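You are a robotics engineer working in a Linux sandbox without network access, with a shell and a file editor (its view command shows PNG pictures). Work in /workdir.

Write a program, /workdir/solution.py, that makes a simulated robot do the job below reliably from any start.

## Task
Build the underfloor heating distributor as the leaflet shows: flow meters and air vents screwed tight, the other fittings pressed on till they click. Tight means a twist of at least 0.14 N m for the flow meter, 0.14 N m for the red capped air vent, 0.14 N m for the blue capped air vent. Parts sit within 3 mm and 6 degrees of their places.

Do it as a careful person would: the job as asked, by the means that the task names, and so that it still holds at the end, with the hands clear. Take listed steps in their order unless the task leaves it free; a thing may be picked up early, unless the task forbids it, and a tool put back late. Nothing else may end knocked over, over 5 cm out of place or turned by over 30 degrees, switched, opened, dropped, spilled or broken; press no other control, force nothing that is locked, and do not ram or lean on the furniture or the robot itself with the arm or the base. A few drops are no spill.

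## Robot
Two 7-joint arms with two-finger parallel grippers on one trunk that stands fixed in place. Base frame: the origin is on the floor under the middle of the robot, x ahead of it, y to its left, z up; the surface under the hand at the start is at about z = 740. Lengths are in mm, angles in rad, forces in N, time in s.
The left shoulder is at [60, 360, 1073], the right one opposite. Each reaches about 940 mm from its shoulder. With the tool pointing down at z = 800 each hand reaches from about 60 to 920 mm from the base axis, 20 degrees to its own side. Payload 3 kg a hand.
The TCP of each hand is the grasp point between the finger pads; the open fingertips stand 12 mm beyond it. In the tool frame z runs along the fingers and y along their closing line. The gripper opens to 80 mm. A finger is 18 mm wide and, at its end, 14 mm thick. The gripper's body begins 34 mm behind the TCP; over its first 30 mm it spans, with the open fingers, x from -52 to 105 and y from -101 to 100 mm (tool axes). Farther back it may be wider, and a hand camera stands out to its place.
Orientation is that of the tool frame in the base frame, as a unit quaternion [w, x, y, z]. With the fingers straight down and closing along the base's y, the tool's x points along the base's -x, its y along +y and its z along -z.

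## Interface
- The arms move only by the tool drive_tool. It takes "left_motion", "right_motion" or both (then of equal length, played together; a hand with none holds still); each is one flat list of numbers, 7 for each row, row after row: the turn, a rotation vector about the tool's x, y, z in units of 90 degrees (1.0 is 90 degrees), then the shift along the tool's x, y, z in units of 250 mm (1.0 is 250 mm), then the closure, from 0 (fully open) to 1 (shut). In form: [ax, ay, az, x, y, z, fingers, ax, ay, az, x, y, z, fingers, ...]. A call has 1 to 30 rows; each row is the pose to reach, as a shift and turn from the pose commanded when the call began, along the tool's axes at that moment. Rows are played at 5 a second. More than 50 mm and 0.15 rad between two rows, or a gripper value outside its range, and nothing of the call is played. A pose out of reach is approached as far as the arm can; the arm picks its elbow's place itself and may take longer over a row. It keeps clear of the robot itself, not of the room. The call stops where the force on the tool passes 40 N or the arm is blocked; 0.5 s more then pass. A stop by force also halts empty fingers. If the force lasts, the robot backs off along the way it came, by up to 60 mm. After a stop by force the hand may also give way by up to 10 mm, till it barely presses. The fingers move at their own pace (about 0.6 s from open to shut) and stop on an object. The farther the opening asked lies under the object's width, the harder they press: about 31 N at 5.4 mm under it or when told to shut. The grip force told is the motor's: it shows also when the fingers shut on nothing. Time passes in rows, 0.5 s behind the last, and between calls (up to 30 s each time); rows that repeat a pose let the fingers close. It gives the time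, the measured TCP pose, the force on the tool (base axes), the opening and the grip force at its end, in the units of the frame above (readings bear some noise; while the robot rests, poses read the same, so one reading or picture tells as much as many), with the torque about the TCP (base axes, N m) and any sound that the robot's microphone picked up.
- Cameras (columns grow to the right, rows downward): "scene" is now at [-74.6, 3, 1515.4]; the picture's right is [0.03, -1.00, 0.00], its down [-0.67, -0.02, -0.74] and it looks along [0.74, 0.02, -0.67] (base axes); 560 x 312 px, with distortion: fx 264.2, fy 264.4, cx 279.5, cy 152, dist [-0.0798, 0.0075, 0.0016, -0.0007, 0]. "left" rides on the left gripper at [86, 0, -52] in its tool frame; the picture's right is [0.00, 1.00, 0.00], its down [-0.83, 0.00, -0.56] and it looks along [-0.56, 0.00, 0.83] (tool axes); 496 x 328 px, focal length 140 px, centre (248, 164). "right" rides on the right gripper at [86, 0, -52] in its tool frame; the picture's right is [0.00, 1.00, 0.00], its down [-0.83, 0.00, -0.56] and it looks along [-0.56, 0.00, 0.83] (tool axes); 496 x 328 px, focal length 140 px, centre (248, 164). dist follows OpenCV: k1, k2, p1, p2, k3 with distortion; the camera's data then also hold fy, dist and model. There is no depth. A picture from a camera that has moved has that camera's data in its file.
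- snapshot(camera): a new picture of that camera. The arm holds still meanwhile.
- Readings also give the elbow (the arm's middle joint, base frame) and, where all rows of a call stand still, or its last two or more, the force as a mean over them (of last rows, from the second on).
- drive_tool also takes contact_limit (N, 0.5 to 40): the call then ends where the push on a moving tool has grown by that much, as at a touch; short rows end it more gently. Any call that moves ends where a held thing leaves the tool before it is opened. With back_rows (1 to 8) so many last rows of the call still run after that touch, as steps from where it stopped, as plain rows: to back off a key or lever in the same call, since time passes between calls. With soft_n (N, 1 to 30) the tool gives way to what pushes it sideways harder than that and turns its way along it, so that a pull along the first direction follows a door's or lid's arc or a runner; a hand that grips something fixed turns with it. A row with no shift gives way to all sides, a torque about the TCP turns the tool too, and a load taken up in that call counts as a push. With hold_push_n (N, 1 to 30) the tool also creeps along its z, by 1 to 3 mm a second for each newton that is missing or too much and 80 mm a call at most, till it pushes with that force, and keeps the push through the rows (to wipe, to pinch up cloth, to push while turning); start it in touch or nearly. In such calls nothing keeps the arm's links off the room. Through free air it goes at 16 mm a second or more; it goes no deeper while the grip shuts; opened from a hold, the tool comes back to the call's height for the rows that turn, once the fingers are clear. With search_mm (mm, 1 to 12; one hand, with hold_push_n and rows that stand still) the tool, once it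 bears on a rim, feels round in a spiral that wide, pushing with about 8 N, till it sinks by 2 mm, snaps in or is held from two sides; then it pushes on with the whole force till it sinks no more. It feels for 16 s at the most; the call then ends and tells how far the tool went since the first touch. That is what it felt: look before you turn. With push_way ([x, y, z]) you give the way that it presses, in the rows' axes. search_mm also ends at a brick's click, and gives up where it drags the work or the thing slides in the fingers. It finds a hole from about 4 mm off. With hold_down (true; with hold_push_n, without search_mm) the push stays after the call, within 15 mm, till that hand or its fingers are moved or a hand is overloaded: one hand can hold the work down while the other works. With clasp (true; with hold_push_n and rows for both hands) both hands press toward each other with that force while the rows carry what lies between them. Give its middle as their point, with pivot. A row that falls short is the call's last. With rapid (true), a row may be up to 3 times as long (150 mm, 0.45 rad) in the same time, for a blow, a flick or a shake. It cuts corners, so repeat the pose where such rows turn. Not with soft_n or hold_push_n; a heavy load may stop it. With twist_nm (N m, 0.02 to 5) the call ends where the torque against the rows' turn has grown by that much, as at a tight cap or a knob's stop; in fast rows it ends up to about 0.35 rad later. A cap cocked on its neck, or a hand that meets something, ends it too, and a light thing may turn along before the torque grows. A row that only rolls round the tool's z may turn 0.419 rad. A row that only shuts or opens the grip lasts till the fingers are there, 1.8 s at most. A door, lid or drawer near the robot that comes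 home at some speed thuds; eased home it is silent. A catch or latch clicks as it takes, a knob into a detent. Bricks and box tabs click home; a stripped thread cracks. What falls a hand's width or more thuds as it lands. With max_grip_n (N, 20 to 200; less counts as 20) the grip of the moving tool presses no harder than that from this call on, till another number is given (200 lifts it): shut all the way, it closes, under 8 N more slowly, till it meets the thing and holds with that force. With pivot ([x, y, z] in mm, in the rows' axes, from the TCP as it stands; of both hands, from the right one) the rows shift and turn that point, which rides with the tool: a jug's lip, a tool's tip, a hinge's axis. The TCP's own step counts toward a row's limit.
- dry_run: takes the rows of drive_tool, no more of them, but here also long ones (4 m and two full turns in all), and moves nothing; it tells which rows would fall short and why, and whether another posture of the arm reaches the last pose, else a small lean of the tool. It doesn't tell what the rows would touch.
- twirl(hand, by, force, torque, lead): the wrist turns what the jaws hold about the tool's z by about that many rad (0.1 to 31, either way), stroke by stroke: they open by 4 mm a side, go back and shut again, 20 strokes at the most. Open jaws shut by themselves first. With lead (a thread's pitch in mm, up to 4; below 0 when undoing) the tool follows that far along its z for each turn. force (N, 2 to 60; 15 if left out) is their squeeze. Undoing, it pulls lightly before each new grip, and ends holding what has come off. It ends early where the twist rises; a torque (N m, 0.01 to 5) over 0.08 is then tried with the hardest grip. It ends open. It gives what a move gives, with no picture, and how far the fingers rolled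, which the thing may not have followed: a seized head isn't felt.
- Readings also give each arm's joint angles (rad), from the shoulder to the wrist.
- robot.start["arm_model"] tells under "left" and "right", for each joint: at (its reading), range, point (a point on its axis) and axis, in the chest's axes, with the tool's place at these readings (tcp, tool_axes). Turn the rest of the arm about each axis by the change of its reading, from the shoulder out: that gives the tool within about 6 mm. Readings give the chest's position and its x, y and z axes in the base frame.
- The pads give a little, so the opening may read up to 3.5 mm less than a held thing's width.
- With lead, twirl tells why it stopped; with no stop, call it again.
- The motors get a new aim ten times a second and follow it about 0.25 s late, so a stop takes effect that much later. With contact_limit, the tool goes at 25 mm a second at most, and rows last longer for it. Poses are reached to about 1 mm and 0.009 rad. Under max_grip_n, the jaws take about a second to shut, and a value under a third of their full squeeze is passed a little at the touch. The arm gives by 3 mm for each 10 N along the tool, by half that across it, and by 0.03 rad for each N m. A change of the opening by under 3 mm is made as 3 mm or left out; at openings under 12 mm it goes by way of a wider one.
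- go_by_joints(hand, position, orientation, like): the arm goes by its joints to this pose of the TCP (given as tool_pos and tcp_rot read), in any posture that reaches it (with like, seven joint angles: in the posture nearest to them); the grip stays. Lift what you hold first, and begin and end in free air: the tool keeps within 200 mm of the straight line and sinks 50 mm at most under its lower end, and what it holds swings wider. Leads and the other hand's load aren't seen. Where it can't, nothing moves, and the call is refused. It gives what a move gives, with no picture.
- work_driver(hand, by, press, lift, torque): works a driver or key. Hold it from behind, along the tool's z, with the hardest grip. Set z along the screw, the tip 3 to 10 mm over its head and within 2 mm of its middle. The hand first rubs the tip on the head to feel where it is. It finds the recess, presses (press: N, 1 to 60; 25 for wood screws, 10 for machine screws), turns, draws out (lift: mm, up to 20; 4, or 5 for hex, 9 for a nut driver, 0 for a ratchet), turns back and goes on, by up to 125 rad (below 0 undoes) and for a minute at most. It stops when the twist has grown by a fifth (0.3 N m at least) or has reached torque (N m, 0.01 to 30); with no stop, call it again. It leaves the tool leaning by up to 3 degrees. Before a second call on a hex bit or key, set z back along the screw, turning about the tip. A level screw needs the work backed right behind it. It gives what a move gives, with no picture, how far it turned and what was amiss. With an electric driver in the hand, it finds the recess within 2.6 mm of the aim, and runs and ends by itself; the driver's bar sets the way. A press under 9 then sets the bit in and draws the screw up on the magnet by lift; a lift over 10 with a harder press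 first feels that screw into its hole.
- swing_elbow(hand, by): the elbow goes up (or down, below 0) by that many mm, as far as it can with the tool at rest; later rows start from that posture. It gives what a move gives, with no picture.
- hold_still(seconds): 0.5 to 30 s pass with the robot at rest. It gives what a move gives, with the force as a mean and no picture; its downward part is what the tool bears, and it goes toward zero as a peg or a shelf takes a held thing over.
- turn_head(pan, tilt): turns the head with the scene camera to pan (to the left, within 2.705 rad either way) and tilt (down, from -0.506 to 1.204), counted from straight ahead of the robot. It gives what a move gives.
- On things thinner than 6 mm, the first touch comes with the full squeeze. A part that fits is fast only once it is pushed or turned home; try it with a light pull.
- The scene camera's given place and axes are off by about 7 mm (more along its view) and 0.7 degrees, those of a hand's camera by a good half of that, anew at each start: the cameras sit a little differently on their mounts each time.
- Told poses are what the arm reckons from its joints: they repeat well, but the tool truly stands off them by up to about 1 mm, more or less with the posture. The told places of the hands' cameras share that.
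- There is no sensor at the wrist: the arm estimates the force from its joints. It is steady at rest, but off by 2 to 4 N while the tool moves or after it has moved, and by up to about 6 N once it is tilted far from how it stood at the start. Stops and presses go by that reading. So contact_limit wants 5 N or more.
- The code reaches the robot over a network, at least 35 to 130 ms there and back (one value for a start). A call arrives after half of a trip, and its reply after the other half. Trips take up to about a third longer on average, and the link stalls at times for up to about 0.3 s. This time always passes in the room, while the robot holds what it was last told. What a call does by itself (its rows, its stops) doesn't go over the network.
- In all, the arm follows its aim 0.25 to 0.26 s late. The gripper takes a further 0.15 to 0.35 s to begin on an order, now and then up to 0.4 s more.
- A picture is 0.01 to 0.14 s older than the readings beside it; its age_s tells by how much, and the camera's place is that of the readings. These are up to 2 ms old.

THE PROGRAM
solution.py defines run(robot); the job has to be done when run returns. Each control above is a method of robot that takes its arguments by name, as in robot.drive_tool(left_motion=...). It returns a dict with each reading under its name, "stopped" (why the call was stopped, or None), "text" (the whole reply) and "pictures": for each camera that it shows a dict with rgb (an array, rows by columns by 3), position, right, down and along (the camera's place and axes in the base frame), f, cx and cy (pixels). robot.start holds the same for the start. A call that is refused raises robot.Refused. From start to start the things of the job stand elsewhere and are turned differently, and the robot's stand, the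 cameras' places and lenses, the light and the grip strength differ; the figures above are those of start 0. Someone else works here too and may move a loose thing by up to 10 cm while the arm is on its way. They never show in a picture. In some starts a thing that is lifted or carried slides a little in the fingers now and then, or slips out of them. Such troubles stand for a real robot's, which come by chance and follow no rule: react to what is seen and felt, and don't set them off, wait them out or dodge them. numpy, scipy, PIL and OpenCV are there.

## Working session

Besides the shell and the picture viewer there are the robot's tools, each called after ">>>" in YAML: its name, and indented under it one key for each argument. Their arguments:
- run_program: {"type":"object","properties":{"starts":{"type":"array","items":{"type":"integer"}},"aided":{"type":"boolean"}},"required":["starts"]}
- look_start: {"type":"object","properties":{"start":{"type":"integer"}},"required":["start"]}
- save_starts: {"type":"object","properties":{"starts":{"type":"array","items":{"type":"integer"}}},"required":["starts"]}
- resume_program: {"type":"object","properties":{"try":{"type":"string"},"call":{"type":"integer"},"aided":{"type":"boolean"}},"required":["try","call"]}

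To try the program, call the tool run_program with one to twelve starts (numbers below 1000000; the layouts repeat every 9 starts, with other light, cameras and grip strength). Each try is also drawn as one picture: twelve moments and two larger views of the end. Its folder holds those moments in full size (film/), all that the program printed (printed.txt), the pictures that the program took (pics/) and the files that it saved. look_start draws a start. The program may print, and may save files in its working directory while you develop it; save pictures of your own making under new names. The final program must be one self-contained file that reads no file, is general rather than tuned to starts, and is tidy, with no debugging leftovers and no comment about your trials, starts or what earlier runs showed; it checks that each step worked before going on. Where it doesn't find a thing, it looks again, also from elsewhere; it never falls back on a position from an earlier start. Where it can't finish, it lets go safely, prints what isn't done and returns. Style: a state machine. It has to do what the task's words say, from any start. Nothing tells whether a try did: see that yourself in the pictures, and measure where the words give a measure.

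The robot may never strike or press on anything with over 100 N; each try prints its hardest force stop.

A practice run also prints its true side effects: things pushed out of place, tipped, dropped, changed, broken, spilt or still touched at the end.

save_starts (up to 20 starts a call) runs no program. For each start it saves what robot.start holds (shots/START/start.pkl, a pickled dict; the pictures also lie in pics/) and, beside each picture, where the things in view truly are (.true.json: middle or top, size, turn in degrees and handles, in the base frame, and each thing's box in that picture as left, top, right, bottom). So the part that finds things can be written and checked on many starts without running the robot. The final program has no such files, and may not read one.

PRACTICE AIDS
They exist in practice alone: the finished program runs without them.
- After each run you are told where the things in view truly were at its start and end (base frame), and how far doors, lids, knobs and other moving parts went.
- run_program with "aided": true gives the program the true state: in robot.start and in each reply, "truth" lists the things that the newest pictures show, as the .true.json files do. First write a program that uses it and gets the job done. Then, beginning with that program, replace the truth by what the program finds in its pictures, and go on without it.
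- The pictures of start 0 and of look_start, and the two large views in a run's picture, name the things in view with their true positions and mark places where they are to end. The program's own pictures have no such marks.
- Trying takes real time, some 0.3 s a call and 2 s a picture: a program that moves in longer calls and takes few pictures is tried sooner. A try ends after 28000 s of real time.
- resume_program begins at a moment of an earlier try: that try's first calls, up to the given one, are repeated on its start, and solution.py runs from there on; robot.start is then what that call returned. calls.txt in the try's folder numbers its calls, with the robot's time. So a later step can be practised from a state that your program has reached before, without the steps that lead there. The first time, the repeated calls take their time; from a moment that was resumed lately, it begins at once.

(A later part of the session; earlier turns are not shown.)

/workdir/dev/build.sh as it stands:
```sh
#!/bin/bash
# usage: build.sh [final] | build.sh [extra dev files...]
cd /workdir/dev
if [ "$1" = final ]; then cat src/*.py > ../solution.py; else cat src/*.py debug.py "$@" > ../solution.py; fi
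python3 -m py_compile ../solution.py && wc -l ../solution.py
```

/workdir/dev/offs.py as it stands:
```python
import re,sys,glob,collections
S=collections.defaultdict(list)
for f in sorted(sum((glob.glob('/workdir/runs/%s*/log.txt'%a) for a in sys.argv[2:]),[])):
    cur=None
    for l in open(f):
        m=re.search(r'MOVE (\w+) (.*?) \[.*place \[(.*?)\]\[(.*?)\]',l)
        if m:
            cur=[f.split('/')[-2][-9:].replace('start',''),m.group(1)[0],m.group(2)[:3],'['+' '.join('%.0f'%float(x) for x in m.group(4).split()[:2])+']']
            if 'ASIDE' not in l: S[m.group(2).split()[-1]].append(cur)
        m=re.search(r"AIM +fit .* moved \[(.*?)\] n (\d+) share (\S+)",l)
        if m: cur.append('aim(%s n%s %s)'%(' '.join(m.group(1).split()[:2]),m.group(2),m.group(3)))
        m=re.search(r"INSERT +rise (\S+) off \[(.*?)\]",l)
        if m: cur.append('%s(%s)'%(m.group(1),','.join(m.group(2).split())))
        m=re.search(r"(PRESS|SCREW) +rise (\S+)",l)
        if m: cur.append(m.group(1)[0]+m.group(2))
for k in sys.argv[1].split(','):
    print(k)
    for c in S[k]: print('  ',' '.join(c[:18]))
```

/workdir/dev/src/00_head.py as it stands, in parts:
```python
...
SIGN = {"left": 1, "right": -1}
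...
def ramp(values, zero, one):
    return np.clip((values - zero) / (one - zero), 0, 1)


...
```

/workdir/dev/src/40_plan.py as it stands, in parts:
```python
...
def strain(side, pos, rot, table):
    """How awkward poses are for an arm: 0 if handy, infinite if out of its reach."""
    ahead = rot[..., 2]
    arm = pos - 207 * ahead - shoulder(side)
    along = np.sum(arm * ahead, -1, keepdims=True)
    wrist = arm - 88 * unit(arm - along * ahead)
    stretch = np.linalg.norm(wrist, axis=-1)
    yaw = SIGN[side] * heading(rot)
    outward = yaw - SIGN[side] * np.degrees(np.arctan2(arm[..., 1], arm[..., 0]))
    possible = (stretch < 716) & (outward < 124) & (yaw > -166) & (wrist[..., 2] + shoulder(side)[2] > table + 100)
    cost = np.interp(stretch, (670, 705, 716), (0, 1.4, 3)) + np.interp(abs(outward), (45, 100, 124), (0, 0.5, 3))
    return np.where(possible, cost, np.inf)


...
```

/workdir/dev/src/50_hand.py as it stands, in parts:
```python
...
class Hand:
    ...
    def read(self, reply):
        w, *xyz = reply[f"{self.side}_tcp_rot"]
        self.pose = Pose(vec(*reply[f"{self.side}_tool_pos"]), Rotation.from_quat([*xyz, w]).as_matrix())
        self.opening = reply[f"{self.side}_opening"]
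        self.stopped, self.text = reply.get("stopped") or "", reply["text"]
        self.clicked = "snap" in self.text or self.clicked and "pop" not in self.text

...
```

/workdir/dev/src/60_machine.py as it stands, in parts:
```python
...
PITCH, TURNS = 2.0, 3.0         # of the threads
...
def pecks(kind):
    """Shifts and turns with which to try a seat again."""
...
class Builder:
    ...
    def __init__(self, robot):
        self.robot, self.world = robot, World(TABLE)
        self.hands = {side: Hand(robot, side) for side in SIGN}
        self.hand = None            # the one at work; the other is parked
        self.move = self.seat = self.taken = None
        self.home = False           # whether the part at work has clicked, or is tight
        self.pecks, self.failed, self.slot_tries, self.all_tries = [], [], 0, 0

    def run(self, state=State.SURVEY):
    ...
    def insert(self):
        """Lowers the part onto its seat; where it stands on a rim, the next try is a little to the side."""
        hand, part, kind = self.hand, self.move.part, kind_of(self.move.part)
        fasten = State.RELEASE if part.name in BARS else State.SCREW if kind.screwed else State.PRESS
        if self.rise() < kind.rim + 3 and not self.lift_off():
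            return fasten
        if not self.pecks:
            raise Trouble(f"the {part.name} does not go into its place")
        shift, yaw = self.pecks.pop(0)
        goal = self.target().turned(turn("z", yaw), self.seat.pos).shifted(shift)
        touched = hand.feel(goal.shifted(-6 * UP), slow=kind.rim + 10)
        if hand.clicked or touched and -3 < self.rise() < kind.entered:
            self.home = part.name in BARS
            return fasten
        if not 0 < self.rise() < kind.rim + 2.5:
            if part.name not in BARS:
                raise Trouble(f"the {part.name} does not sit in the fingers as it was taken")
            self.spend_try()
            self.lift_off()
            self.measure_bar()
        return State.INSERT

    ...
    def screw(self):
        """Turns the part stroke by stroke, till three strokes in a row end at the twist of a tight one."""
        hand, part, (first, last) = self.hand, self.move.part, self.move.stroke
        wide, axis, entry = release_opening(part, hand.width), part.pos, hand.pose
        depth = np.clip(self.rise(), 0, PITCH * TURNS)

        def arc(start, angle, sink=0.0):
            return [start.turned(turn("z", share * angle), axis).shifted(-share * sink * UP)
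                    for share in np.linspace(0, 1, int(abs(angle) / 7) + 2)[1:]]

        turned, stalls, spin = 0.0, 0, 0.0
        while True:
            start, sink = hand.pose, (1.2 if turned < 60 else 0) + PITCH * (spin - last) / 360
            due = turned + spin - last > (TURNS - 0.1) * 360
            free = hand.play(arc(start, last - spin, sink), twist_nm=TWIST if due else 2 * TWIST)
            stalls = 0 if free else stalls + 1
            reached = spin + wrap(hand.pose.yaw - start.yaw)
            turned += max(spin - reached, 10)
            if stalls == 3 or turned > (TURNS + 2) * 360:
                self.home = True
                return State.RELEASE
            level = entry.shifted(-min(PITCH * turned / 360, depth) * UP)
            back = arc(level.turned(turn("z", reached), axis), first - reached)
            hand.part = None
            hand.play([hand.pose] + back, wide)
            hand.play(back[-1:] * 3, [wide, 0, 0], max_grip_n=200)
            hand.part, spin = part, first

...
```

```bash
cd /workdir/dev; cat > screws.py <<'E'
import re,sys,glob
for f in sorted(sum((glob.glob('/workdir/runs/%s*/log.txt'%a) for a in sys.argv[1:]),[])):
    yaw=None
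    for l in open(f):
        m=re.search(r'MOVE (\w+) (.*?) \[',l)
        if m: name=m.group(2); tot=0; out=[]
        m=re.search(r'drive \w \d+ (\{.*?\})? *\[(.*?)\] \[(.*?)\] o (\S+) F \[(.*?)\] Tz (\S+) (.*)',l)
        if m:
            y=float(m.group(3).split()[0])
            if 'twist' in (m.group(1) or ''):
                tot+=yaw-y
                if 'stopped' in m.group(7): out.append('%d:%s/T%s'%(tot,m.group(1).split()[-1][:-1],m.group(6)))
            yaw=y
        m=re.search(r'SCREW +rise (\S+)',l)
        if m: print(f.split('/')[-2][-7:],name,'total %d'%tot,'rise',m.group(1),' '.join(out))
E
python3 screws.py 027; python3 t12.py 0 3 | cut -c1-170; for i in 1 2 4 5 6 7 8; do python3 t12.py $i | grep -E " bar |HOPE|start"| cut -c1-170; done
```

```text
start11 flow meter total 1136 rise 0.3 1106:0.22/T-0.25 1121:0.22/T-0.31 1136:0.22/T-0.29
start11 flow meter total 1099 rise 0.8 1074:0.22/T-0.42 1087:0.22/T-0.29 1099:0.22/T-0.34
start11 flow meter total 1121 rise -0.0 1090:0.22/T0.02 1104:0.22/T0.02 1121:0.22/T-0.04
start11 blue vent total 1081 rise -0.1 1075:0.22/T-0.27 1078:0.22/T-0.38 1081:0.22/T-0.35
start11 red vent total 1081 rise 0.9 1066:0.22/T-0.45 1080:0.22/T-0.43 1081:0.22/T-0.32
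start13 flow meter total 1504 rise 0.1 1237:0.22/T0.0 1382:0.22/T0.05 1419:0.22/T-0.12 1504:0.22/T-0.07
start13 flow meter total 1153 rise -0.4 1110:0.22/T0.19 1144:0.22/T0.11 1153:0.22/T-0.22
start13 flow meter total 1108 rise 0.4 1080:0.22/T-0.06 1093:0.22/T-0.26 1108:0.22/T-0.09
start13 blue vent total 1083 rise -0.2 1065:0.22/T-0.16 1082:0.22/T-0.17 1083:0.22/T-0.12
start13 red vent total 1076 rise 0.6 1071:0.22/T-0.36 1075:0.22/T-0.25 1076:0.22/T-0.13
start14 flow meter total 1107 rise -0.6 1064:0.22/T-0.09 1104:0.22/T0.02 1107:0.22/T-0.09
start14 flow meter total 1104 rise -0.9 1070:0.22/T-0.18 1101:0.22/T-0.02 1104:0.22/T-0.09
start14 flow meter total 1079 rise -0.3 1071:0.22/T-0.13 1077:0.22/T-0.1 1079:0.22/T-0.25
start14 blue vent total 1079 rise 0.1 1073:0.22/T-0.08 1076:0.22/T-0.03 1079:0.22/T-0.07
start14 red vent total 1086 rise 0.9 1064:0.22/T-0.09 1082:0.22/T-0.19 1086:0.22/T0.04
start16 flow meter total 1348 rise -0.4 1178:0.22/T-0.14 1316:0.22/T0.0 1333:0.22/T-0.07 1348:0.22/T-0.07
start16 flow meter total 1155 rise 0.3 1123:0.22/T-0.18 1140:0.22/T0.0 1155:0.22/T-0.15
start16 flow meter total 1132 rise -0.2 1105:0.22/T-0.3 1120:0.22/T-0.18 1132:0.22/T-0.17
start16 blue vent total 1069 rise -0.9 1058:0.22/T-0.22 1064:0.22/T-0.33 1069:0.22/T-0.29
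start16 red vent total 1093 rise 0.4 1037:0.22/T-0.05 1090:0.22/T-0.3 1093:0.22/T-0.28
start17 flow meter total 1099 rise 0.3 1083:0.22/T-0.29 1086:0.22/T-0.2 1099:0.22/T-0.34
start17 flow meter total 1097 rise 1.1 1090:0.22/T-0.23 1091:0.22/T-0.18 1097:0.22/T-0.2
start17 flow meter total 1116 rise 0.3 1093:0.22/T-0.14 1105:0.22/T-0.07 1116:0.22/T-0.19
start17 blue vent total 1073 rise -0.0 1067:0.22/T-0.21 1071:0.22/T-0.14 1073:0.22/T-0.17
start17 red vent total 1125 rise 0.4 1119:0.22/T-0.14 1121:0.22/T-0.1 1125:0.22/T-0.19
start19 flow meter total 1070 rise -1.3 1049:0.22/T0.04 1066:0.22/T-0.2 1070:0.22/T-0.12
start19 flow meter total 1162 rise -0.5 1124:0.22/T-0.18 1146:0.22/T-0.1 1162:0.22/T-0.14
start19 flow meter total 1132 rise 0.2 1089:0.22/T-0.09 1110:0.22/T-0.2 1132:0.22/T-0.05
start19 blue vent total 1080 rise 0.0 1049:0.22/T0.07 1066:0.22/T-0.08 1080:0.22/T-0.27
start19 red vent total 1081 rise 0.9 1066:0.22/T-0.23 1079:0.22/T-0.25 1081:0.22/T-0.26
/workdir/runs/020_start1 0.0
left  red vent         [840. 180. 770.] [-16.  20.   0.] -> [581. 126. 770.] [-15.  20.   0.] ASIDE sc 9.3  1.0s
right actuator         [ 838. -314.  775.] [34. 10.  0.] -> [ 582. -145.  775.] [30. 10.  0.] ASIDE sc 9.6  0.8s
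right blue bar         [ 924. -266.  784.] [-83. -14.  29.] -> [710.  -1. 799.] [-90. -16.   0.] (0, 0) sc -10.5  0.7s
left  flow meter       [859. 300. 781.] [-6. 15.  0.] -> [582. 245. 781.] [ 0. 15.  0.] ASIDE sc 9.3  0.7s
left  red bar          [925. 262. 784.] [ 79. -19. -30.] -> [806.   2. 827.] [ 90. -22.  -0.] (0, 0) sc -11.9  0.6s
right clamp            [ 596. -377.  758.] [-25.   5.   0.] -> [ 805. -113.  858.] [0. 5. 0.] (np.float64(0.0), np.float64(-0.0)) sc 5.6  0.8s
left  clamp            [680. 323. 758.] [-28.   5.   0.] -> [805.  63. 858.] [0. 5. 0.] (np.float64(0.0), np.float64(-0.0)) sc 5.4  0.7s
right clamp            [ 598. -256.  758.] [  4. -10.  -0.] -> [ 710. -113.  830.] [  0. -10.  -0.] (np.float64(0.0), np.float64(-0.0)) sc 3.6  0.6s
left  clamp            [686. 385. 756.] [-29.  -0.   0.] -> [710.  63. 828.] [ 0. -0.  0.] (np.float64(0.0), np.float64(-0.0)) sc 3.0  0.6s
right flow meter       [582. 245. 781.] [45. 15.  0.] -> [805. -73. 881.] [45. 15.  0.] (np.int64(60), np.int64(-60)) sc 5.6  0.8s
left  flow meter       [722. 261. 785.] [-37.  25.   0.] -> [804. -24. 885.] [-30.  25.   0.] (np.int64(45), np.int64(-60)) sc 5.3  0.6s
left  flow meter       [840. 364. 781.] [-27.  20.   0.] -> [805.  24. 881.] [-30.  20.   0.] (np.int64(60), np.int64(-60)) sc 5.8  0.5s
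left  actuator         [ 583. -145.  775.] [-30.  -0.   0.] -> [710. -25. 847.] [-30.  -0.   0.] (np.float64(0.0), np.float64(-0.0)) sc 8.2  0.6s
right actuator         [ 753. -203.  775.] [90. 20. -0.] -> [709. -74. 847.] [75. 20.  0.] (np.float64(0.0), np.float64(-0.0)) sc 7.4  0.4s
right actuator         [ 842. -380.  775.] [-41.  15.  -0.] -> [709.  24. 847.] [-60.  15.   0.] (np.float64(0.0), np.float64(-0.0)) sc 4.6  0.4s
right blue vent        [ 676. -242.  770.] [54. -0.  0.] -> [ 710. -155.  842.] [60. -0.  0.] (np.int64(60), np.int64(-60)) sc 8.9  0.4s
right red vent         [582. 125. 770.] [45.  5.  0.] -> [ 805. -155.  870.] [45.  5.  0.] (np.int64(60), np.int64(-60)) sc 6.2  0.4s
left  red thermometer  [758. 332. 758.] [-49.  15.   0.] -> [805. 102. 858.] [-75.  15.   0.] (np.float64(0.0), np.float64(-0.0)) sc 6.6  0.2s
right blue thermometer [ 663. -300.  762.] [48.  5.  0.] -> [710. 101. 834.] [75.  5. -0.] (np.float64(0.0), np.float64(-0.0)) sc 4.3  0.2s
right red wheel        [ 769. -442.  758.] [-7. -0.  0.] -> [ 583. -175.  758.] [ 0. -0.  0.] ASIDE sc 9.9  0.3s
left  red wheel        [ 582. -175.  758.] [-45.   5.  -0.] -> [805. 147. 858.] [-45.   5.   0.] (np.float64(0.0), np.float64(-0.0)) sc 5.8  0.2s
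left  blue wheel       [854. 437. 758.] [-26.  20.  -0.] -> [709. 148. 830.] [-60.  20.   0.] (np.float64(0.0), np.float64(-0.0)) sc 5.8  0.1s
/workdir/runs/022_start4 0.0
right blue vent        [ 752. -178.  770.] [67.  5.  0.] -> [ 583. -176.  770.] [60.  5.  0.] ASIDE sc 9.6  0.9s
left  red vent         [717. 169. 770.] [-61.  -0.   0.] -> [583. 125. 770.] [-60.  -0.   0.] ASIDE sc 9.9  0.5s
left  flow meter       [774. 131. 781.] [-66.   5.   0.] -> [583.  35. 781.] [-60.   5.  -0.] ASIDE sc 9.7  0.6s
right actuator         [ 838. -258.  775.] [ 3. 10. -0.] -> [583. -85. 775.] [ 0. 10.  0.] ASIDE sc 9.5  0.8s
right blue bar         [ 925. -267.  785.] [-83. -14.  29.] -> [710.  -1. 799.] [-90. -16.   0.] (0, 0) sc -10.6  0.7s
left  red bar          [926. 262. 785.] [ 79. -19. -30.] -> [806.   1. 827.] [ 90. -22.   0.] (0, 0) sc -11.9  0.6s
left  clamp            [692. 242. 758.] [-32.   5.   0.] -> [806.  63. 858.] [-0.  5. -0.] (np.float64(0.0), np.float64(-0.0)) sc 6.1  0.8s
right clamp            [ 578. -348.  758.] [-7.  5.  0.] -> [ 806. -113.  858.] [-0.  5. -0.] (np.float64(0.0), np.float64(-0.0)) sc 5.8  0.7s
right clamp            [ 748. -494.  757.] [-2. -0.  0.] -> [ 710. -113.  829.] [-0. -0.  0.] (np.float64(0.0), np.float64(-0.0)) sc 2.6  0.6s
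left  clamp            [654. 434. 757.] [38. -0.  0.] -> [710.  63. 829.] [-0. -0.  0.] (np.float64(0.0), np.float64(-0.0)) sc 2.4  0.6s
right flow meter       [582.  35. 781.] [-0. 15.  0.] -> [805. -73. 881.] [-0. 15. -0.] (np.int64(60), np.int64(-60)) sc 7.0  0.8s
left  flow meter       [799. 228. 786.] [-60.  30.   0.] -> [805. -24. 886.] [-45.  30.   0.] (np.int64(60), np.int64(-45)) sc 5.5  0.6s
left  flow meter       [835. 351. 786.] [-31.  20.   0.] -> [805.  23. 886.] [-30.  20.   0.] (np.int64(60), np.int64(-60)) sc 5.8  0.6s
left  actuator         [583. -85. 775.] [-15.  -0.   0.] -> [710. -25. 847.] [-15.  -0.   0.] (np.float64(0.0), np.float64(-0.0)) sc 8.5  0.7s
right actuator         [ 774. -259.  775.] [57. -0.  0.] -> [710. -73. 847.] [60. -0.  0.] (np.float64(0.0), np.float64(-0.0)) sc 7.9  0.5s
right actuator         [ 858. -363.  775.] [-34.  20.   0.] -> [710.  24. 847.] [-60.  20.  -0.] (np.float64(0.0), np.float64(-0.0)) sc 4.4  0.4s
right blue vent        [ 583. -175.  770.] [60. -0.  0.] -> [ 710. -155.  842.] [60. -0.  0.] (np.int64(60), np.int64(-60)) sc 8.6  0.5s
right red vent         [583. 124. 770.] [60.  5.  0.] -> [ 806. -156.  870.] [60.  5.  0.] (np.int64(60), np.int64(-60)) sc 6.1  0.4s
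left  red thermometer  [704. 306. 758.] [-52.  15.   0.] -> [806. 102. 858.] [-75.  15.  -0.] (np.float64(0.0), np.float64(-0.0)) sc 6.6  0.3s
right blue thermometer [ 697. -323.  762.] [51.  5.  0.] -> [710. 100. 834.] [75.  5.  0.] (np.float64(0.0), np.float64(-0.0)) sc 4.1  0.2s
right red wheel        [ 787. -428.  758.] [23. -0.  0.] -> [ 583. -175.  758.] [30. -0.  0.] ASIDE sc 9.9  0.3s
left  red wheel        [ 583. -175.  758.] [-45.   5.  -0.] -> [806. 147. 858.] [-45.   5.   0.] (np.float64(0.0), np.float64(-0.0)) sc 5.7  0.2s
left  blue wheel       [777. 381. 758.] [-43.  -0.   0.] -> [710. 147. 830.] [-45.  -0.   0.] (np.float64(0.0), np.float64(-0.0)) sc 7.5  0.1s
/workdir/runs/020_start2 0.0
right blue bar         [ 926. -266.  785.] [-82. -14.  29.] -> [711.  -0. 799.] [-90. -16.   0.] (0, 0) sc -10.8  0.6s
left  red bar          [928. 261. 785.] [ 78. -19. -32.] -> [807.   2. 827.] [ 90. -22.   0.] (0, 0) sc -12.3  0.6s
/workdir/runs/022_start3 0.0
right blue bar         [ 925. -167.  784.] [-77. -18.  36.] -> [710.  98. 799.] [-90. -22.   0.] (0, 0) sc -13.3  0.6s
left  red bar          [925. 361. 784.] [ 82. -14. -29.] -> [806. 101. 827.] [ 90. -16.  -0.] (0, 0) sc -10.0  0.7s
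/workdir/runs/022_start5 0.0
right blue bar         [ 925. -267.  785.] [-82. -14.  29.] -> [710.  -1. 799.] [-90. -16.  -0.] (0, 0) sc -10.7  0.7s
left  red bar          [925. 261. 784.] [ 79. -19. -30.] -> [806.   1. 827.] [ 90. -22.   0.] (0, 0) sc -11.9  0.6s
/workdir/runs/022_start6 0.0
right blue bar         [ 926. -267.  783.] [-82. -14.  29.] -> [710.  -1. 798.] [-90. -16.   0.] (0, 0) sc -10.7  0.6s
left  red bar          [927. 259. 783.] [ 78. -19. -32.] -> [806.   1. 826.] [ 90. -22.   0.] (0, 0) sc -12.3  0.6s
/workdir/runs/022_start7 0.0
right blue bar         [ 925. -267.  785.] [-82. -14.  29.] -> [710.  -1. 799.] [-90. -16.  -0.] (0, 0) sc -10.6  0.7s
left  red bar          [925. 261. 785.] [ 79. -19. -30.] -> [806.   1. 827.] [ 90. -22.   0.] (0, 0) sc -11.8  0.6s
/workdir/runs/022_start8 0.0
right blue bar         [ 926. -266.  785.] [-83. -14.  29.] -> [710.  -1. 799.] [-90. -16.   0.] (0, 0) sc -10.7  0.7s
left  red bar          [927. 262. 785.] [ 79. -19. -30.] -> [806.   2. 827.] [ 90. -22.  -0.] (0, 0) sc -12.1  0.7s
/workdir/runs/022_start9 0.0
right blue bar         [ 925. -265.  785.] [-83. -14.  29.] -> [710.  -0. 799.] [-90. -16.   0.] (0, 0) sc -10.6  0.7s
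left  red bar          [927. 261. 784.] [ 79. -19. -30.] -> [806.   2. 827.] [ 90. -22.   0.] (0, 0) sc -12.0  0.7s
```

```bash
cd /workdir/dev; cat > ed.py <<'E'
def sub(fn,a,b,n=1):
    s=open(fn).read(); assert s.count(a)>=1,(fn,a); assert n==0 or s.count(a)==n,(fn,a,s.count(a)); open(fn,'w').write(s.replace(a,b))
def cut(fn,a,b,new):
    s=open(fn).read(); i=s.index(a); j=s.index(b,i) if b else len(s); open(fn,'w').write(s[:i]+new+s[j:])
H,S,C,F,W,P,A,M=['/workdir/dev/src/%s.py'%x for x in ('00_head','10_shapes','20_camera','30_fit','35_world','40_plan','50_hand','60_machine')]
E
python3 - <<'E'
from ed import *
sub(P,'''    return np.where(possible, cost, np.inf)''','''    return np.where(possible, cost + ramp(-SIGN[side] * pos[..., 1], 80, 220), np.inf)''')
sub(M,'''        turned, stalls, spin = 0.0, 0, 0.0
''','''        stalls, spin, turned = 0, 0.0, 0.0
''')
sub(M,"due = turned + spin - last >","due = self.turned + spin - last >")
sub(M,'''            turned += max(spin - reached, 10)
            if stalls == 3 or turned > (TURNS + 2) * 360:''','''            turned, self.turned = (angle + max(spin - reached, 10) for angle in (turned, self.turned))
            if stalls == 3 or turned > (TURNS + 2) * 360:''')
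sub(M,'''        shift, yaw = self.pecks.pop(0)
''','''        (shift, yaw), self.turned = self.pecks.pop(0), 0.0
''')
sub(M,'''        self.home = False           # whether the part at work has clicked, or is tight
''','''        self.home = False           # whether the part at work has clicked, or is tight
        self.turned = 0.0           # how far it has been screwed in
''')
E
./build.sh
```

```text
1742 ../solution.py
```

>>> run_program:
  starts: [20,21,22,23,24,25,26,27,28]
  aided: true

```text
start 20: the program ran to its end; ended at 1453 s after 623 calls; force stops 0; side effects: none; picture: runs/028_start20/film.png
truly, at the start (base frame, mm): red banded manifold bar middle [930.0, 258.0, 778.0], turned -90.0 degrees; blue banded manifold bar middle [930.0, -267.0, 778.0], turned -90.0 degrees; bar clamp middle [560.0, 254.0, 747.0], turned -105.0 degrees; bar clamp middle [564.0, 328.0, 747.0], turned -60.0 degrees; bar clamp middle [689.0, -292.0, 747.0], turned -74.0 degrees; bar clamp middle [631.0, -473.0, 747.0], turned -113.0 degrees; flow meter middle [835.0, 139.0, 769.0], turned -78.0 degrees; flow meter middle [849.0, 243.0, 769.0], turned -121.0 degrees; flow meter middle [848.0, 378.0, 769.0], turned -58.0 degrees; valve actuator middle [828.0, -186.0, 765.0], turned -123.0 degrees; valve actuator middle [738.0, -198.0, 765.0], turned -87.0 degrees; valve actuator middle [858.0, -429.0, 765.0], turned -69.0 degrees; red capped air vent middle [755.0, 197.0, 764.0], turned -126.0 degrees; blue capped air vent middle [650.0, -234.0, 764.0], turned -88.0 degrees; red dial thermometer middle [801.0, 320.0, 751.0], turned -81.0 degrees; blue dial thermometer middle [795.0, -263.0, 751.0], turned -126.0 degrees
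truly, at the end (base frame, mm): red banded manifold bar middle [806.0, -3.0, 820.0], turned -90.0 degrees; blue banded manifold bar middle [710.0, -3.0, 792.0], turned -90.0 degrees; bar clamp middle [806.0, 63.0, 848.0], turned -90.0 degrees; bar clamp middle [710.0, 63.0, 820.0], turned -90.0 degrees; bar clamp middle [710.0, -113.0, 820.0], turned -90.0 degrees; bar clamp middle [806.0, -113.0, 848.0], turned -90.0 degrees; flow meter middle [806.0, -26.0, 870.0], turned -80.0 degrees; flow meter middle [806.0, -74.0, 870.0], turned -127.0 degrees; flow meter middle [806.0, 22.0, 870.0], turned -63.0 degrees; valve actuator middle [710.0, -26.0, 838.0], turned -125.0 degrees; valve actuator middle [710.0, -74.0, 838.0], turned -103.0 degrees; valve actuator middle [710.0, 22.0, 838.0], turned -90.0 degrees; red capped air vent middle [805.0, -156.0, 865.0], turned -85.0 degrees; blue capped air vent middle [709.0, -156.0, 837.0], turned -81.0 degrees; red dial thermometer middle [807.0, 100.0, 851.0], turned -105.0 degrees; blue dial thermometer middle [711.0, 100.0, 824.0], turned -116.0 degrees
SURVEY: the board is not to be seen
The distributor is built.
robot 1453 s, real 1070 s, 623 calls, 147 pictures

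start 21: the program ran to its end; ended at 1370 s after 623 calls; force stops 0; side effects: none; picture: runs/028_start21/film.png
truly, at the start (base frame, mm): red banded manifold bar middle [930.0, 358.0, 778.0], turned -90.0 degrees; blue banded manifold bar middle [930.0, -167.0, 778.0], turned -90.0 degrees; bar clamp middle [603.0, 346.0, 747.0], turned -96.0 degrees; bar clamp middle [620.0, 509.0, 747.0], turned -128.0 degrees; bar clamp middle [670.0, -271.0, 747.0], turned -117.0 degrees; bar clamp middle [586.0, -233.0, 747.0], turned -111.0 degrees; flow meter middle [779.0, 283.0, 769.0], turned -128.0 degrees; flow meter middle [859.0, 424.0, 769.0], turned -93.0 degrees; flow meter middle [857.0, 493.0, 769.0], turned -92.0 degrees; valve actuator middle [824.0, -140.0, 765.0], turned -105.0 degrees; valve actuator middle [764.0, -112.0, 765.0], turned -85.0 degrees; valve actuator middle [833.0, -207.0, 765.0], turned -116.0 degrees; red capped air vent middle [822.0, 215.0, 764.0], turned -112.0 degrees; blue capped air vent middle [692.0, -182.0, 764.0], turned -65.0 degrees; red dial thermometer middle [700.0, 392.0, 751.0], turned -84.0 degrees; blue dial thermometer middle [758.0, -223.0, 751.0], turned -123.0 degrees
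truly, at the end (base frame, mm): red banded manifold bar middle [806.0, 98.0, 820.0], turned -90.0 degrees; blue banded manifold bar middle [710.0, 97.0, 792.0], turned -90.0 degrees; bar clamp middle [710.0, 163.0, 820.0], turned -90.0 degrees; bar clamp middle [806.0, 163.0, 848.0], turned -90.0 degrees; bar clamp middle [806.0, -13.0, 848.0], turned 90.0 degrees; bar clamp middle [710.0, -13.0, 820.0], turned -90.0 degrees; flow meter middle [806.0, 27.0, 870.0], turned -134.0 degrees; flow meter middle [806.0, 75.0, 870.0], turned -94.0 degrees; flow meter middle [806.0, 123.0, 870.0], turned -98.0 degrees; valve actuator middle [710.0, 74.0, 838.0], turned -106.0 degrees; valve actuator middle [710.0, 26.0, 838.0], turned -111.0 degrees; valve actuator middle [710.0, 122.0, 838.0], turned -122.0 degrees; red capped air vent middle [805.0, -55.0, 865.0], turned -151.0 degrees; blue capped air vent middle [709.0, -56.0, 837.0], turned -55.0 degrees; red dial thermometer middle [806.0, 201.0, 851.0], turned -110.0 degrees; blue dial thermometer middle [711.0, 200.0, 823.0], turned -116.0 degrees
PICK: the blue thermometer has been moved
The distributor is built.
robot 1370 s, real 1077 s, 623 calls, 143 pictures

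start 22: the program ran to its end; ended at 1399 s after 608 calls; force stops 1, the hardest at 40 N; side effects: none; picture: runs/028_start22/film.png
truly, at the start (base frame, mm): red banded manifold bar middle [930.0, 258.0, 778.0], turned -90.0 degrees; blue banded manifold bar middle [930.0, -267.0, 778.0], turned -90.0 degrees; bar clamp middle [693.0, 241.0, 747.0], turned -122.0 degrees; bar clamp middle [655.0, 434.0, 747.0], turned -52.0 degrees; bar clamp middle [579.0, -348.0, 747.0], turned -97.0 degrees; bar clamp middle [748.0, -493.0, 747.0], turned -92.0 degrees; flow meter middle [774.0, 130.0, 769.0], turned -94.0 degrees; flow meter middle [799.0, 226.0, 769.0], turned -103.0 degrees; flow meter middle [836.0, 350.0, 769.0], turned -71.0 degrees; valve actuator middle [775.0, -258.0, 765.0], turned -103.0 degrees; valve actuator middle [839.0, -257.0, 765.0], turned -92.0 degrees; valve actuator middle [860.0, -363.0, 765.0], turned -75.0 degrees; red capped air vent middle [718.0, 168.0, 764.0], turned -60.0 degrees; blue capped air vent middle [753.0, -177.0, 764.0], turned -114.0 degrees; red dial thermometer middle [705.0, 305.0, 751.0], turned -86.0 degrees; blue dial thermometer middle [698.0, -322.0, 751.0], turned -120.0 degrees
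truly, at the end (base frame, mm): red banded manifold bar middle [806.0, -2.0, 820.0], turned -90.0 degrees; blue banded manifold bar middle [710.0, -1.0, 792.0], turned -90.0 degrees; bar clamp middle [806.0, 63.0, 848.0], turned -90.0 degrees; bar clamp middle [710.0, 63.0, 820.0], turned -90.0 degrees; bar clamp middle [806.0, -113.0, 848.0], turned -90.0 degrees; bar clamp middle [710.0, -113.0, 820.0], turned -90.0 degrees; flow meter middle [806.0, -73.0, 870.0], turned -85.0 degrees; flow meter middle [806.0, -25.0, 870.0], turned -84.0 degrees; flow meter middle [806.0, 23.0, 870.0], turned -76.0 degrees; valve actuator middle [710.0, -72.0, 838.0], turned -101.0 degrees; valve actuator middle [710.0, -24.0, 838.0], turned -97.0 degrees; valve actuator middle [710.0, 24.0, 838.0], turned -126.0 degrees; red capped air vent middle [805.0, -155.0, 865.0], turned -121.0 degrees; blue capped air vent middle [709.0, -154.0, 837.0], turned -103.0 degrees; red dial thermometer middle [807.0, 101.0, 851.0], turned -112.0 degrees; blue dial thermometer middle [711.0, 102.0, 823.0], turned -106.0 degrees
CARRY: the blue vent slipped out of the fingers
PICK: the fingers did not close squarely on the blue vent
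The distributor is built.
robot 1399 s, real 1087 s, 608 calls, 135 pictures

start 23: the program ran to its end; ended at 977 s after 435 calls; force stops 0; side effects: none; picture: runs/028_start23/film.png
truly, at the start (base frame, mm): red banded manifold bar middle [930.0, 258.0, 778.0], turned -90.0 degrees; blue banded manifold bar middle [930.0, -267.0, 778.0], turned -90.0 degrees; bar clamp middle [742.0, 324.0, 747.0], turned -109.0 degrees; bar clamp middle [566.0, 419.0, 747.0], turned -61.0 degrees; bar clamp middle [783.0, -399.0, 747.0], turned -89.0 degrees; bar clamp middle [701.0, -395.0, 747.0], turned -80.0 degrees; flow meter middle [790.0, 252.0, 769.0], turned -107.0 degrees; flow meter middle [730.0, 264.0, 769.0], turned -115.0 degrees; flow meter middle [844.0, 387.0, 769.0], turned -98.0 degrees; valve actuator middle [825.0, -209.0, 765.0], turned -83.0 degrees; valve actuator middle [855.0, -295.0, 765.0], turned -77.0 degrees; valve actuator middle [848.0, -357.0, 765.0], turned -98.0 degrees; red capped air vent middle [770.0, 170.0, 764.0], turned -123.0 degrees; blue capped air vent middle [702.0, -276.0, 764.0], turned -104.0 degrees; red dial thermometer middle [824.0, 323.0, 751.0], turned -114.0 degrees; blue dial thermometer middle [639.0, -331.0, 751.0], turned -110.0 degrees
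truly, at the end (base frame, mm): red banded manifold bar middle [806.0, -3.0, 820.0], turned -90.0 degrees; blue banded manifold bar middle [710.0, -2.0, 792.0], turned -90.0 degrees; bar clamp middle [710.0, 63.0, 820.0], turned -90.0 degrees; bar clamp middle [806.0, 63.0, 848.0], turned -90.0 degrees; bar clamp middle [806.0, -113.0, 848.0], turned -90.0 degrees; bar clamp middle [710.0, -113.0, 820.0], turned -90.0 degrees; flow meter middle [806.0, -26.0, 870.0], turned -96.0 degrees; flow meter middle [806.0, -74.0, 870.0], turned -152.0 degrees; flow meter middle [806.0, 22.0, 870.0], turned -91.0 degrees; valve actuator middle [710.0, -73.0, 838.0], turned -95.0 degrees; valve actuator middle [710.0, -25.0, 838.0], turned -72.0 degrees; valve actuator middle [710.0, 23.0, 838.0], turned -120.0 degrees; red capped air vent middle [582.0, 128.0, 764.0], turned -119.0 degrees; blue capped air vent middle [672.0, -213.0, 754.0], turned -127.0 degrees; red dial thermometer middle [824.0, 323.0, 751.0], turned -114.0 degrees; blue dial thermometer middle [582.0, -325.0, 751.0], turned -112.0 degrees
CARRY: the blue vent slipped out of the fingers
Giving up: no way to take the blue vent to its place.
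Not fitted: blue vent, red vent, red thermometer, blue thermometer, red wheel, blue wheel.
robot 977 s, real 753 s, 435 calls, 103 pictures

start 24: the program ran to its end; ended at 233 s after 116 calls; force stops 0; side effects: none; picture: runs/028_start24/film.png
truly, at the start (base frame, mm): red banded manifold bar middle [930.0, 258.0, 778.0], turned -90.0 degrees; blue banded manifold bar middle [930.0, -267.0, 778.0], turned -90.0 degrees; bar clamp middle [764.0, 291.0, 747.0], turned -62.0 degrees; bar clamp middle [582.0, 432.0, 747.0], turned -127.0 degrees; bar clamp middle [580.0, -295.0, 747.0], turned -69.0 degrees; bar clamp middle [578.0, -406.0, 747.0], turned -124.0 degrees; flow meter middle [767.0, 219.0, 769.0], turned -110.0 degrees; flow meter middle [858.0, 240.0, 769.0], turned -117.0 degrees; flow meter middle [834.0, 345.0, 769.0], turned -95.0 degrees; valve actuator middle [845.0, -200.0, 765.0], turned -102.0 degrees; valve actuator middle [851.0, -265.0, 765.0], turned -65.0 degrees; valve actuator middle [845.0, -428.0, 765.0], turned -97.0 degrees; red capped air vent middle [638.0, 108.0, 764.0], turned -112.0 degrees; blue capped air vent middle [686.0, -231.0, 764.0], turned -82.0 degrees; red dial thermometer middle [683.0, 310.0, 751.0], turned -118.0 degrees; blue dial thermometer middle [801.0, -346.0, 751.0], turned -85.0 degrees
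truly, at the end (base frame, mm): red banded manifold bar middle [1012.0, 258.0, 767.0], turned -102.0 degrees; blue banded manifold bar middle [710.0, -1.0, 792.0], turned -90.0 degrees; bar clamp middle [764.0, 291.0, 747.0], turned -62.0 degrees; bar clamp middle [582.0, 432.0, 747.0], turned -127.0 degrees; bar clamp middle [580.0, -295.0, 747.0], turned -69.0 degrees; bar clamp middle [578.0, -406.0, 747.0], turned -124.0 degrees; flow meter middle [767.0, 219.0, 769.0], turned -110.0 degrees; flow meter middle [582.0, 185.0, 769.0], turned -117.0 degrees; flow meter middle [834.0, 345.0, 769.0], turned -95.0 degrees; valve actuator middle [582.0, -147.0, 765.0], turned -99.0 degrees; valve actuator middle [582.0, -56.0, 765.0], turned -68.0 degrees; valve actuator middle [845.0, -428.0, 765.0], turned -97.0 degrees; red capped air vent middle [638.0, 108.0, 764.0], turned -112.0 degrees; blue capped air vent middle [686.0, -231.0, 764.0], turned -82.0 degrees; red dial thermometer middle [683.0, 310.0, 751.0], turned -118.0 degrees; blue dial thermometer middle [801.0, -346.0, 751.0], turned -85.0 degrees
CARRY: the red bar slipped out of the fingers
Giving up: no way to take the red bar to its place.
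Not fitted: red bar, clamp, clamp, clamp, clamp, flow meter, flow meter, flow meter, actuator, actuator, actuator, blue vent, red vent, red thermometer, blue thermometer, red wheel, blue wheel.
robot 233 s, real 203 s, 116 calls, 42 pictures

start 25: the program ran to its end; ended at 1373 s after 590 calls; force stops 0; side effects: none; picture: runs/028_start25/film.png
truly, at the start (base frame, mm): red banded manifold bar middle [930.0, 258.0, 778.0], turned -90.0 degrees; blue banded manifold bar middle [930.0, -267.0, 778.0], turned -90.0 degrees; bar clamp middle [678.0, 255.0, 747.0], turned -105.0 degrees; bar clamp middle [561.0, 316.0, 747.0], turned -100.0 degrees; bar clamp middle [664.0, -356.0, 747.0], turned -87.0 degrees; bar clamp middle [692.0, -464.0, 747.0], turned -107.0 degrees; flow meter middle [785.0, 197.0, 769.0], turned -87.0 degrees; flow meter middle [839.0, 266.0, 769.0], turned -88.0 degrees; flow meter middle [837.0, 429.0, 769.0], turned -113.0 degrees; valve actuator middle [832.0, -167.0, 765.0], turned -94.0 degrees; valve actuator middle [732.0, -240.0, 765.0], turned -126.0 degrees; valve actuator middle [844.0, -259.0, 765.0], turned -117.0 degrees; red capped air vent middle [726.0, 188.0, 764.0], turned -122.0 degrees; blue capped air vent middle [662.0, -228.0, 764.0], turned -115.0 degrees; red dial thermometer middle [781.0, 316.0, 751.0], turned -105.0 degrees; blue dial thermometer middle [777.0, -330.0, 751.0], turned -106.0 degrees
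truly, at the end (base frame, mm): red banded manifold bar middle [806.0, -2.0, 820.0], turned -90.0 degrees; blue banded manifold bar middle [710.0, -1.0, 792.0], turned -90.0 degrees; bar clamp middle [806.0, 63.0, 848.0], turned -90.0 degrees; bar clamp middle [710.0, 63.0, 820.0], turned -90.0 degrees; bar clamp middle [806.0, -113.0, 848.0], turned -90.0 degrees; bar clamp middle [710.0, -113.0, 820.0], turned -90.0 degrees; flow meter middle [806.0, -26.0, 870.0], turned -60.0 degrees; flow meter middle [806.0, -74.0, 870.0], turned -84.0 degrees; flow meter middle [806.0, 22.0, 870.0], turned -109.0 degrees; valve actuator middle [710.0, -24.0, 838.0], turned -108.0 degrees; valve actuator middle [710.0, -72.0, 838.0], turned -121.0 degrees; valve actuator middle [710.0, 24.0, 838.0], turned -113.0 degrees; red capped air vent middle [805.0, -156.0, 865.0], turned -110.0 degrees; blue capped air vent middle [710.0, -154.0, 837.0], turned -115.0 degrees; red dial thermometer middle [806.0, 100.0, 851.0], turned -123.0 degrees; blue dial thermometer middle [710.0, 102.0, 823.0], turned -90.0 degrees
The distributor is built.
robot 1372 s, real 1071 s, 590 calls, 129 pictures

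start 26: the program ran to its end; ended at 1491 s after 673 calls; force stops 0; side effects: none; picture: runs/028_start26/film.png
truly, at the start (base frame, mm): red banded manifold bar middle [930.0, 259.0, 778.0], turned -90.0 degrees; blue banded manifold bar middle [930.0, -266.0, 778.0], turned -90.0 degrees; bar clamp middle [569.0, 225.0, 747.0], turned -102.0 degrees; bar clamp middle [817.0, 460.0, 747.0], turned -93.0 degrees; bar clamp middle [568.0, -323.0, 747.0], turned -70.0 degrees; bar clamp middle [653.0, -423.0, 747.0], turned -96.0 degrees; flow meter middle [818.0, 161.0, 769.0], turned -94.0 degrees; flow meter middle [835.0, 232.0, 769.0], turned -86.0 degrees; flow meter middle [847.0, 401.0, 769.0], turned -98.0 degrees; valve actuator middle [787.0, -183.0, 765.0], turned -91.0 degrees; valve actuator middle [815.0, -255.0, 765.0], turned -72.0 degrees; valve actuator middle [837.0, -432.0, 765.0], turned -69.0 degrees; red capped air vent middle [734.0, 199.0, 764.0], turned -97.0 degrees; blue capped air vent middle [693.0, -243.0, 764.0], turned -90.0 degrees; red dial thermometer middle [853.0, 289.0, 751.0], turned -61.0 degrees; blue dial thermometer middle [772.0, -330.0, 751.0], turned -102.0 degrees
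truly, at the end (base frame, mm): red banded manifold bar middle [806.0, -1.0, 820.0], turned -90.0 degrees; blue banded manifold bar middle [710.0, -1.0, 792.0], turned -90.0 degrees; bar clamp middle [806.0, 63.0, 848.0], turned -90.0 degrees; bar clamp middle [710.0, 63.0, 820.0], turned -90.0 degrees; bar clamp middle [806.0, -113.0, 848.0], turned -90.0 degrees; bar clamp middle [710.0, -113.0, 820.0], turned -90.0 degrees; flow meter middle [806.0, -24.0, 870.0], turned -90.0 degrees; flow meter middle [806.0, -72.0, 870.0], turned -88.0 degrees; flow meter middle [806.0, 24.0, 870.0], turned -87.0 degrees; valve actuator middle [710.0, -24.0, 838.0], turned -91.0 degrees; valve actuator middle [710.0, -72.0, 838.0], turned -77.0 degrees; valve actuator middle [710.0, 24.0, 838.0], turned -91.0 degrees; red capped air vent middle [805.0, -154.0, 865.0], turned -94.0 degrees; blue capped air vent middle [709.0, -154.0, 837.0], turned -86.0 degrees; red dial thermometer middle [807.0, 102.0, 851.0], turned -90.0 degrees; blue dial thermometer middle [711.0, 102.0, 823.0], turned -74.0 degrees
CARRY: the blue vent slipped out of the fingers
CHECK: the blue vent is not in its place
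CARRY: the blue wheel slipped out of the fingers
CARRY: the blue wheel slipped out of the fingers
The distributor is built.
robot 1491 s, real 1128 s, 673 calls, 161 pictures

start 27: the program ran to its end; ended at 1256 s after 547 calls; force stops 0; side effects: none; picture: runs/028_start27/film.png
truly, at the start (base frame, mm): red banded manifold bar middle [930.0, 258.0, 778.0], turned -90.0 degrees; blue banded manifold bar middle [930.0, -267.0, 778.0], turned -90.0 degrees; bar clamp middle [566.0, 288.0, 747.0], turned -123.0 degrees; bar clamp middle [606.0, 342.0, 747.0], turned -94.0 degrees; bar clamp middle [598.0, -376.0, 747.0], turned -52.0 degrees; bar clamp middle [744.0, -388.0, 747.0], turned -95.0 degrees; flow meter middle [729.0, 214.0, 769.0], turned -76.0 degrees; flow meter middle [835.0, 234.0, 769.0], turned -120.0 degrees; flow meter middle [856.0, 337.0, 769.0], turned -126.0 degrees; valve actuator middle [847.0, -238.0, 765.0], turned -81.0 degrees; valve actuator middle [746.0, -205.0, 765.0], turned -112.0 degrees; valve actuator middle [857.0, -348.0, 765.0], turned -60.0 degrees; red capped air vent middle [764.0, 160.0, 764.0], turned -65.0 degrees; blue capped air vent middle [833.0, -167.0, 764.0], turned -117.0 degrees; red dial thermometer middle [730.0, 291.0, 751.0], turned -97.0 degrees; blue dial thermometer middle [734.0, -290.0, 751.0], turned -63.0 degrees
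truly, at the end (base frame, mm): red banded manifold bar middle [806.0, -2.0, 820.0], turned -90.0 degrees; blue banded manifold bar middle [710.0, -2.0, 792.0], turned -90.0 degrees; bar clamp middle [710.0, 63.0, 820.0], turned -90.0 degrees; bar clamp middle [806.0, 63.0, 848.0], turned -90.0 degrees; bar clamp middle [710.0, -113.0, 820.0], turned -90.0 degrees; bar clamp middle [806.0, -113.0, 848.0], turned -90.0 degrees; flow meter middle [806.0, -26.0, 870.0], turned -71.0 degrees; flow meter middle [806.0, -74.0, 870.0], turned -115.0 degrees; flow meter middle [806.0, 22.0, 870.0], turned -133.0 degrees; valve actuator middle [710.0, -26.0, 838.0], turned -83.0 degrees; valve actuator middle [710.0, -74.0, 838.0], turned -144.0 degrees; valve actuator middle [710.0, 22.0, 838.0], turned -98.0 degrees; red capped air vent middle [598.0, -63.0, 754.0], turned -28.0 degrees; blue capped air vent middle [709.0, -156.0, 837.0], turned -128.0 degrees; red dial thermometer middle [730.0, 291.0, 751.0], turned -97.0 degrees; blue dial thermometer middle [734.0, -290.0, 751.0], turned -63.0 degrees
INSERT: the red bar does not go into its place
CARRY: the red vent slipped out of the fingers
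Giving up: no way to take the red vent to its place.
Not fitted: red vent, red thermometer, blue thermometer, red wheel, blue wheel.
robot 1256 s, real 984 s, 547 calls, 115 pictures

start 28: the program ran to its end; ended at 157 s after 74 calls; force stops 0; side effects: none; picture: runs/028_start28/film.png
truly, at the start (base frame, mm): red banded manifold bar middle [930.0, 258.0, 778.0], turned -90.0 degrees; blue banded manifold bar middle [930.0, -267.0, 778.0], turned -90.0 degrees; bar clamp middle [681.0, 322.0, 747.0], turned -118.0 degrees; bar clamp middle [687.0, 383.0, 747.0], turned -119.0 degrees; bar clamp middle [598.0, -257.0, 747.0], turned -86.0 degrees; bar clamp middle [596.0, -377.0, 747.0], turned -115.0 degrees; flow meter middle [724.0, 259.0, 769.0], turned -112.0 degrees; flow meter middle [860.0, 299.0, 769.0], turned -88.0 degrees; flow meter middle [841.0, 362.0, 769.0], turned -109.0 degrees; valve actuator middle [754.0, -202.0, 765.0], turned -108.0 degrees; valve actuator middle [839.0, -314.0, 765.0], turned -112.0 degrees; valve actuator middle [843.0, -381.0, 765.0], turned -66.0 degrees; red capped air vent middle [841.0, 179.0, 764.0], turned -54.0 degrees; blue capped air vent middle [676.0, -242.0, 764.0], turned -112.0 degrees; red dial thermometer middle [759.0, 330.0, 751.0], turned -90.0 degrees; blue dial thermometer middle [664.0, -300.0, 751.0], turned -83.0 degrees
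truly, at the end (base frame, mm): red banded manifold bar middle [930.0, 258.0, 778.0], turned -90.0 degrees; blue banded manifold bar middle [930.0, -267.0, 778.0], turned -90.0 degrees; bar clamp middle [681.0, 322.0, 747.0], turned -118.0 degrees; bar clamp middle [687.0, 383.0, 747.0], turned -119.0 degrees; bar clamp middle [598.0, -257.0, 747.0], turned -86.0 degrees; bar clamp middle [596.0, -377.0, 747.0], turned -115.0 degrees; flow meter middle [724.0, 259.0, 769.0], turned -112.0 degrees; flow meter middle [860.0, 299.0, 769.0], turned -88.0 degrees; flow meter middle [841.0, 362.0, 769.0], turned -109.0 degrees; valve actuator middle [754.0, -202.0, 765.0], turned -108.0 degrees; valve actuator middle [839.0, -314.0, 765.0], turned -112.0 degrees; valve actuator middle [843.0, -381.0, 765.0], turned -66.0 degrees; red capped air vent middle [841.0, 179.0, 764.0], turned -54.0 degrees; blue capped air vent middle [676.0, -242.0, 764.0], turned -112.0 degrees; red dial thermometer middle [759.0, 330.0, 751.0], turned -90.0 degrees; blue dial thermometer middle [664.0, -300.0, 751.0], turned -83.0 degrees
Giving up: the clamp is nowhere to be seen.
Not fitted: blue bar, red bar, clamp, clamp, clamp, clamp, flow meter, flow meter, flow meter, actuator, actuator, actuator, blue vent, red vent, red thermometer, blue thermometer, red wheel, blue wheel.
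robot 157 s, real 153 s, 74 calls, 35 pictures
```

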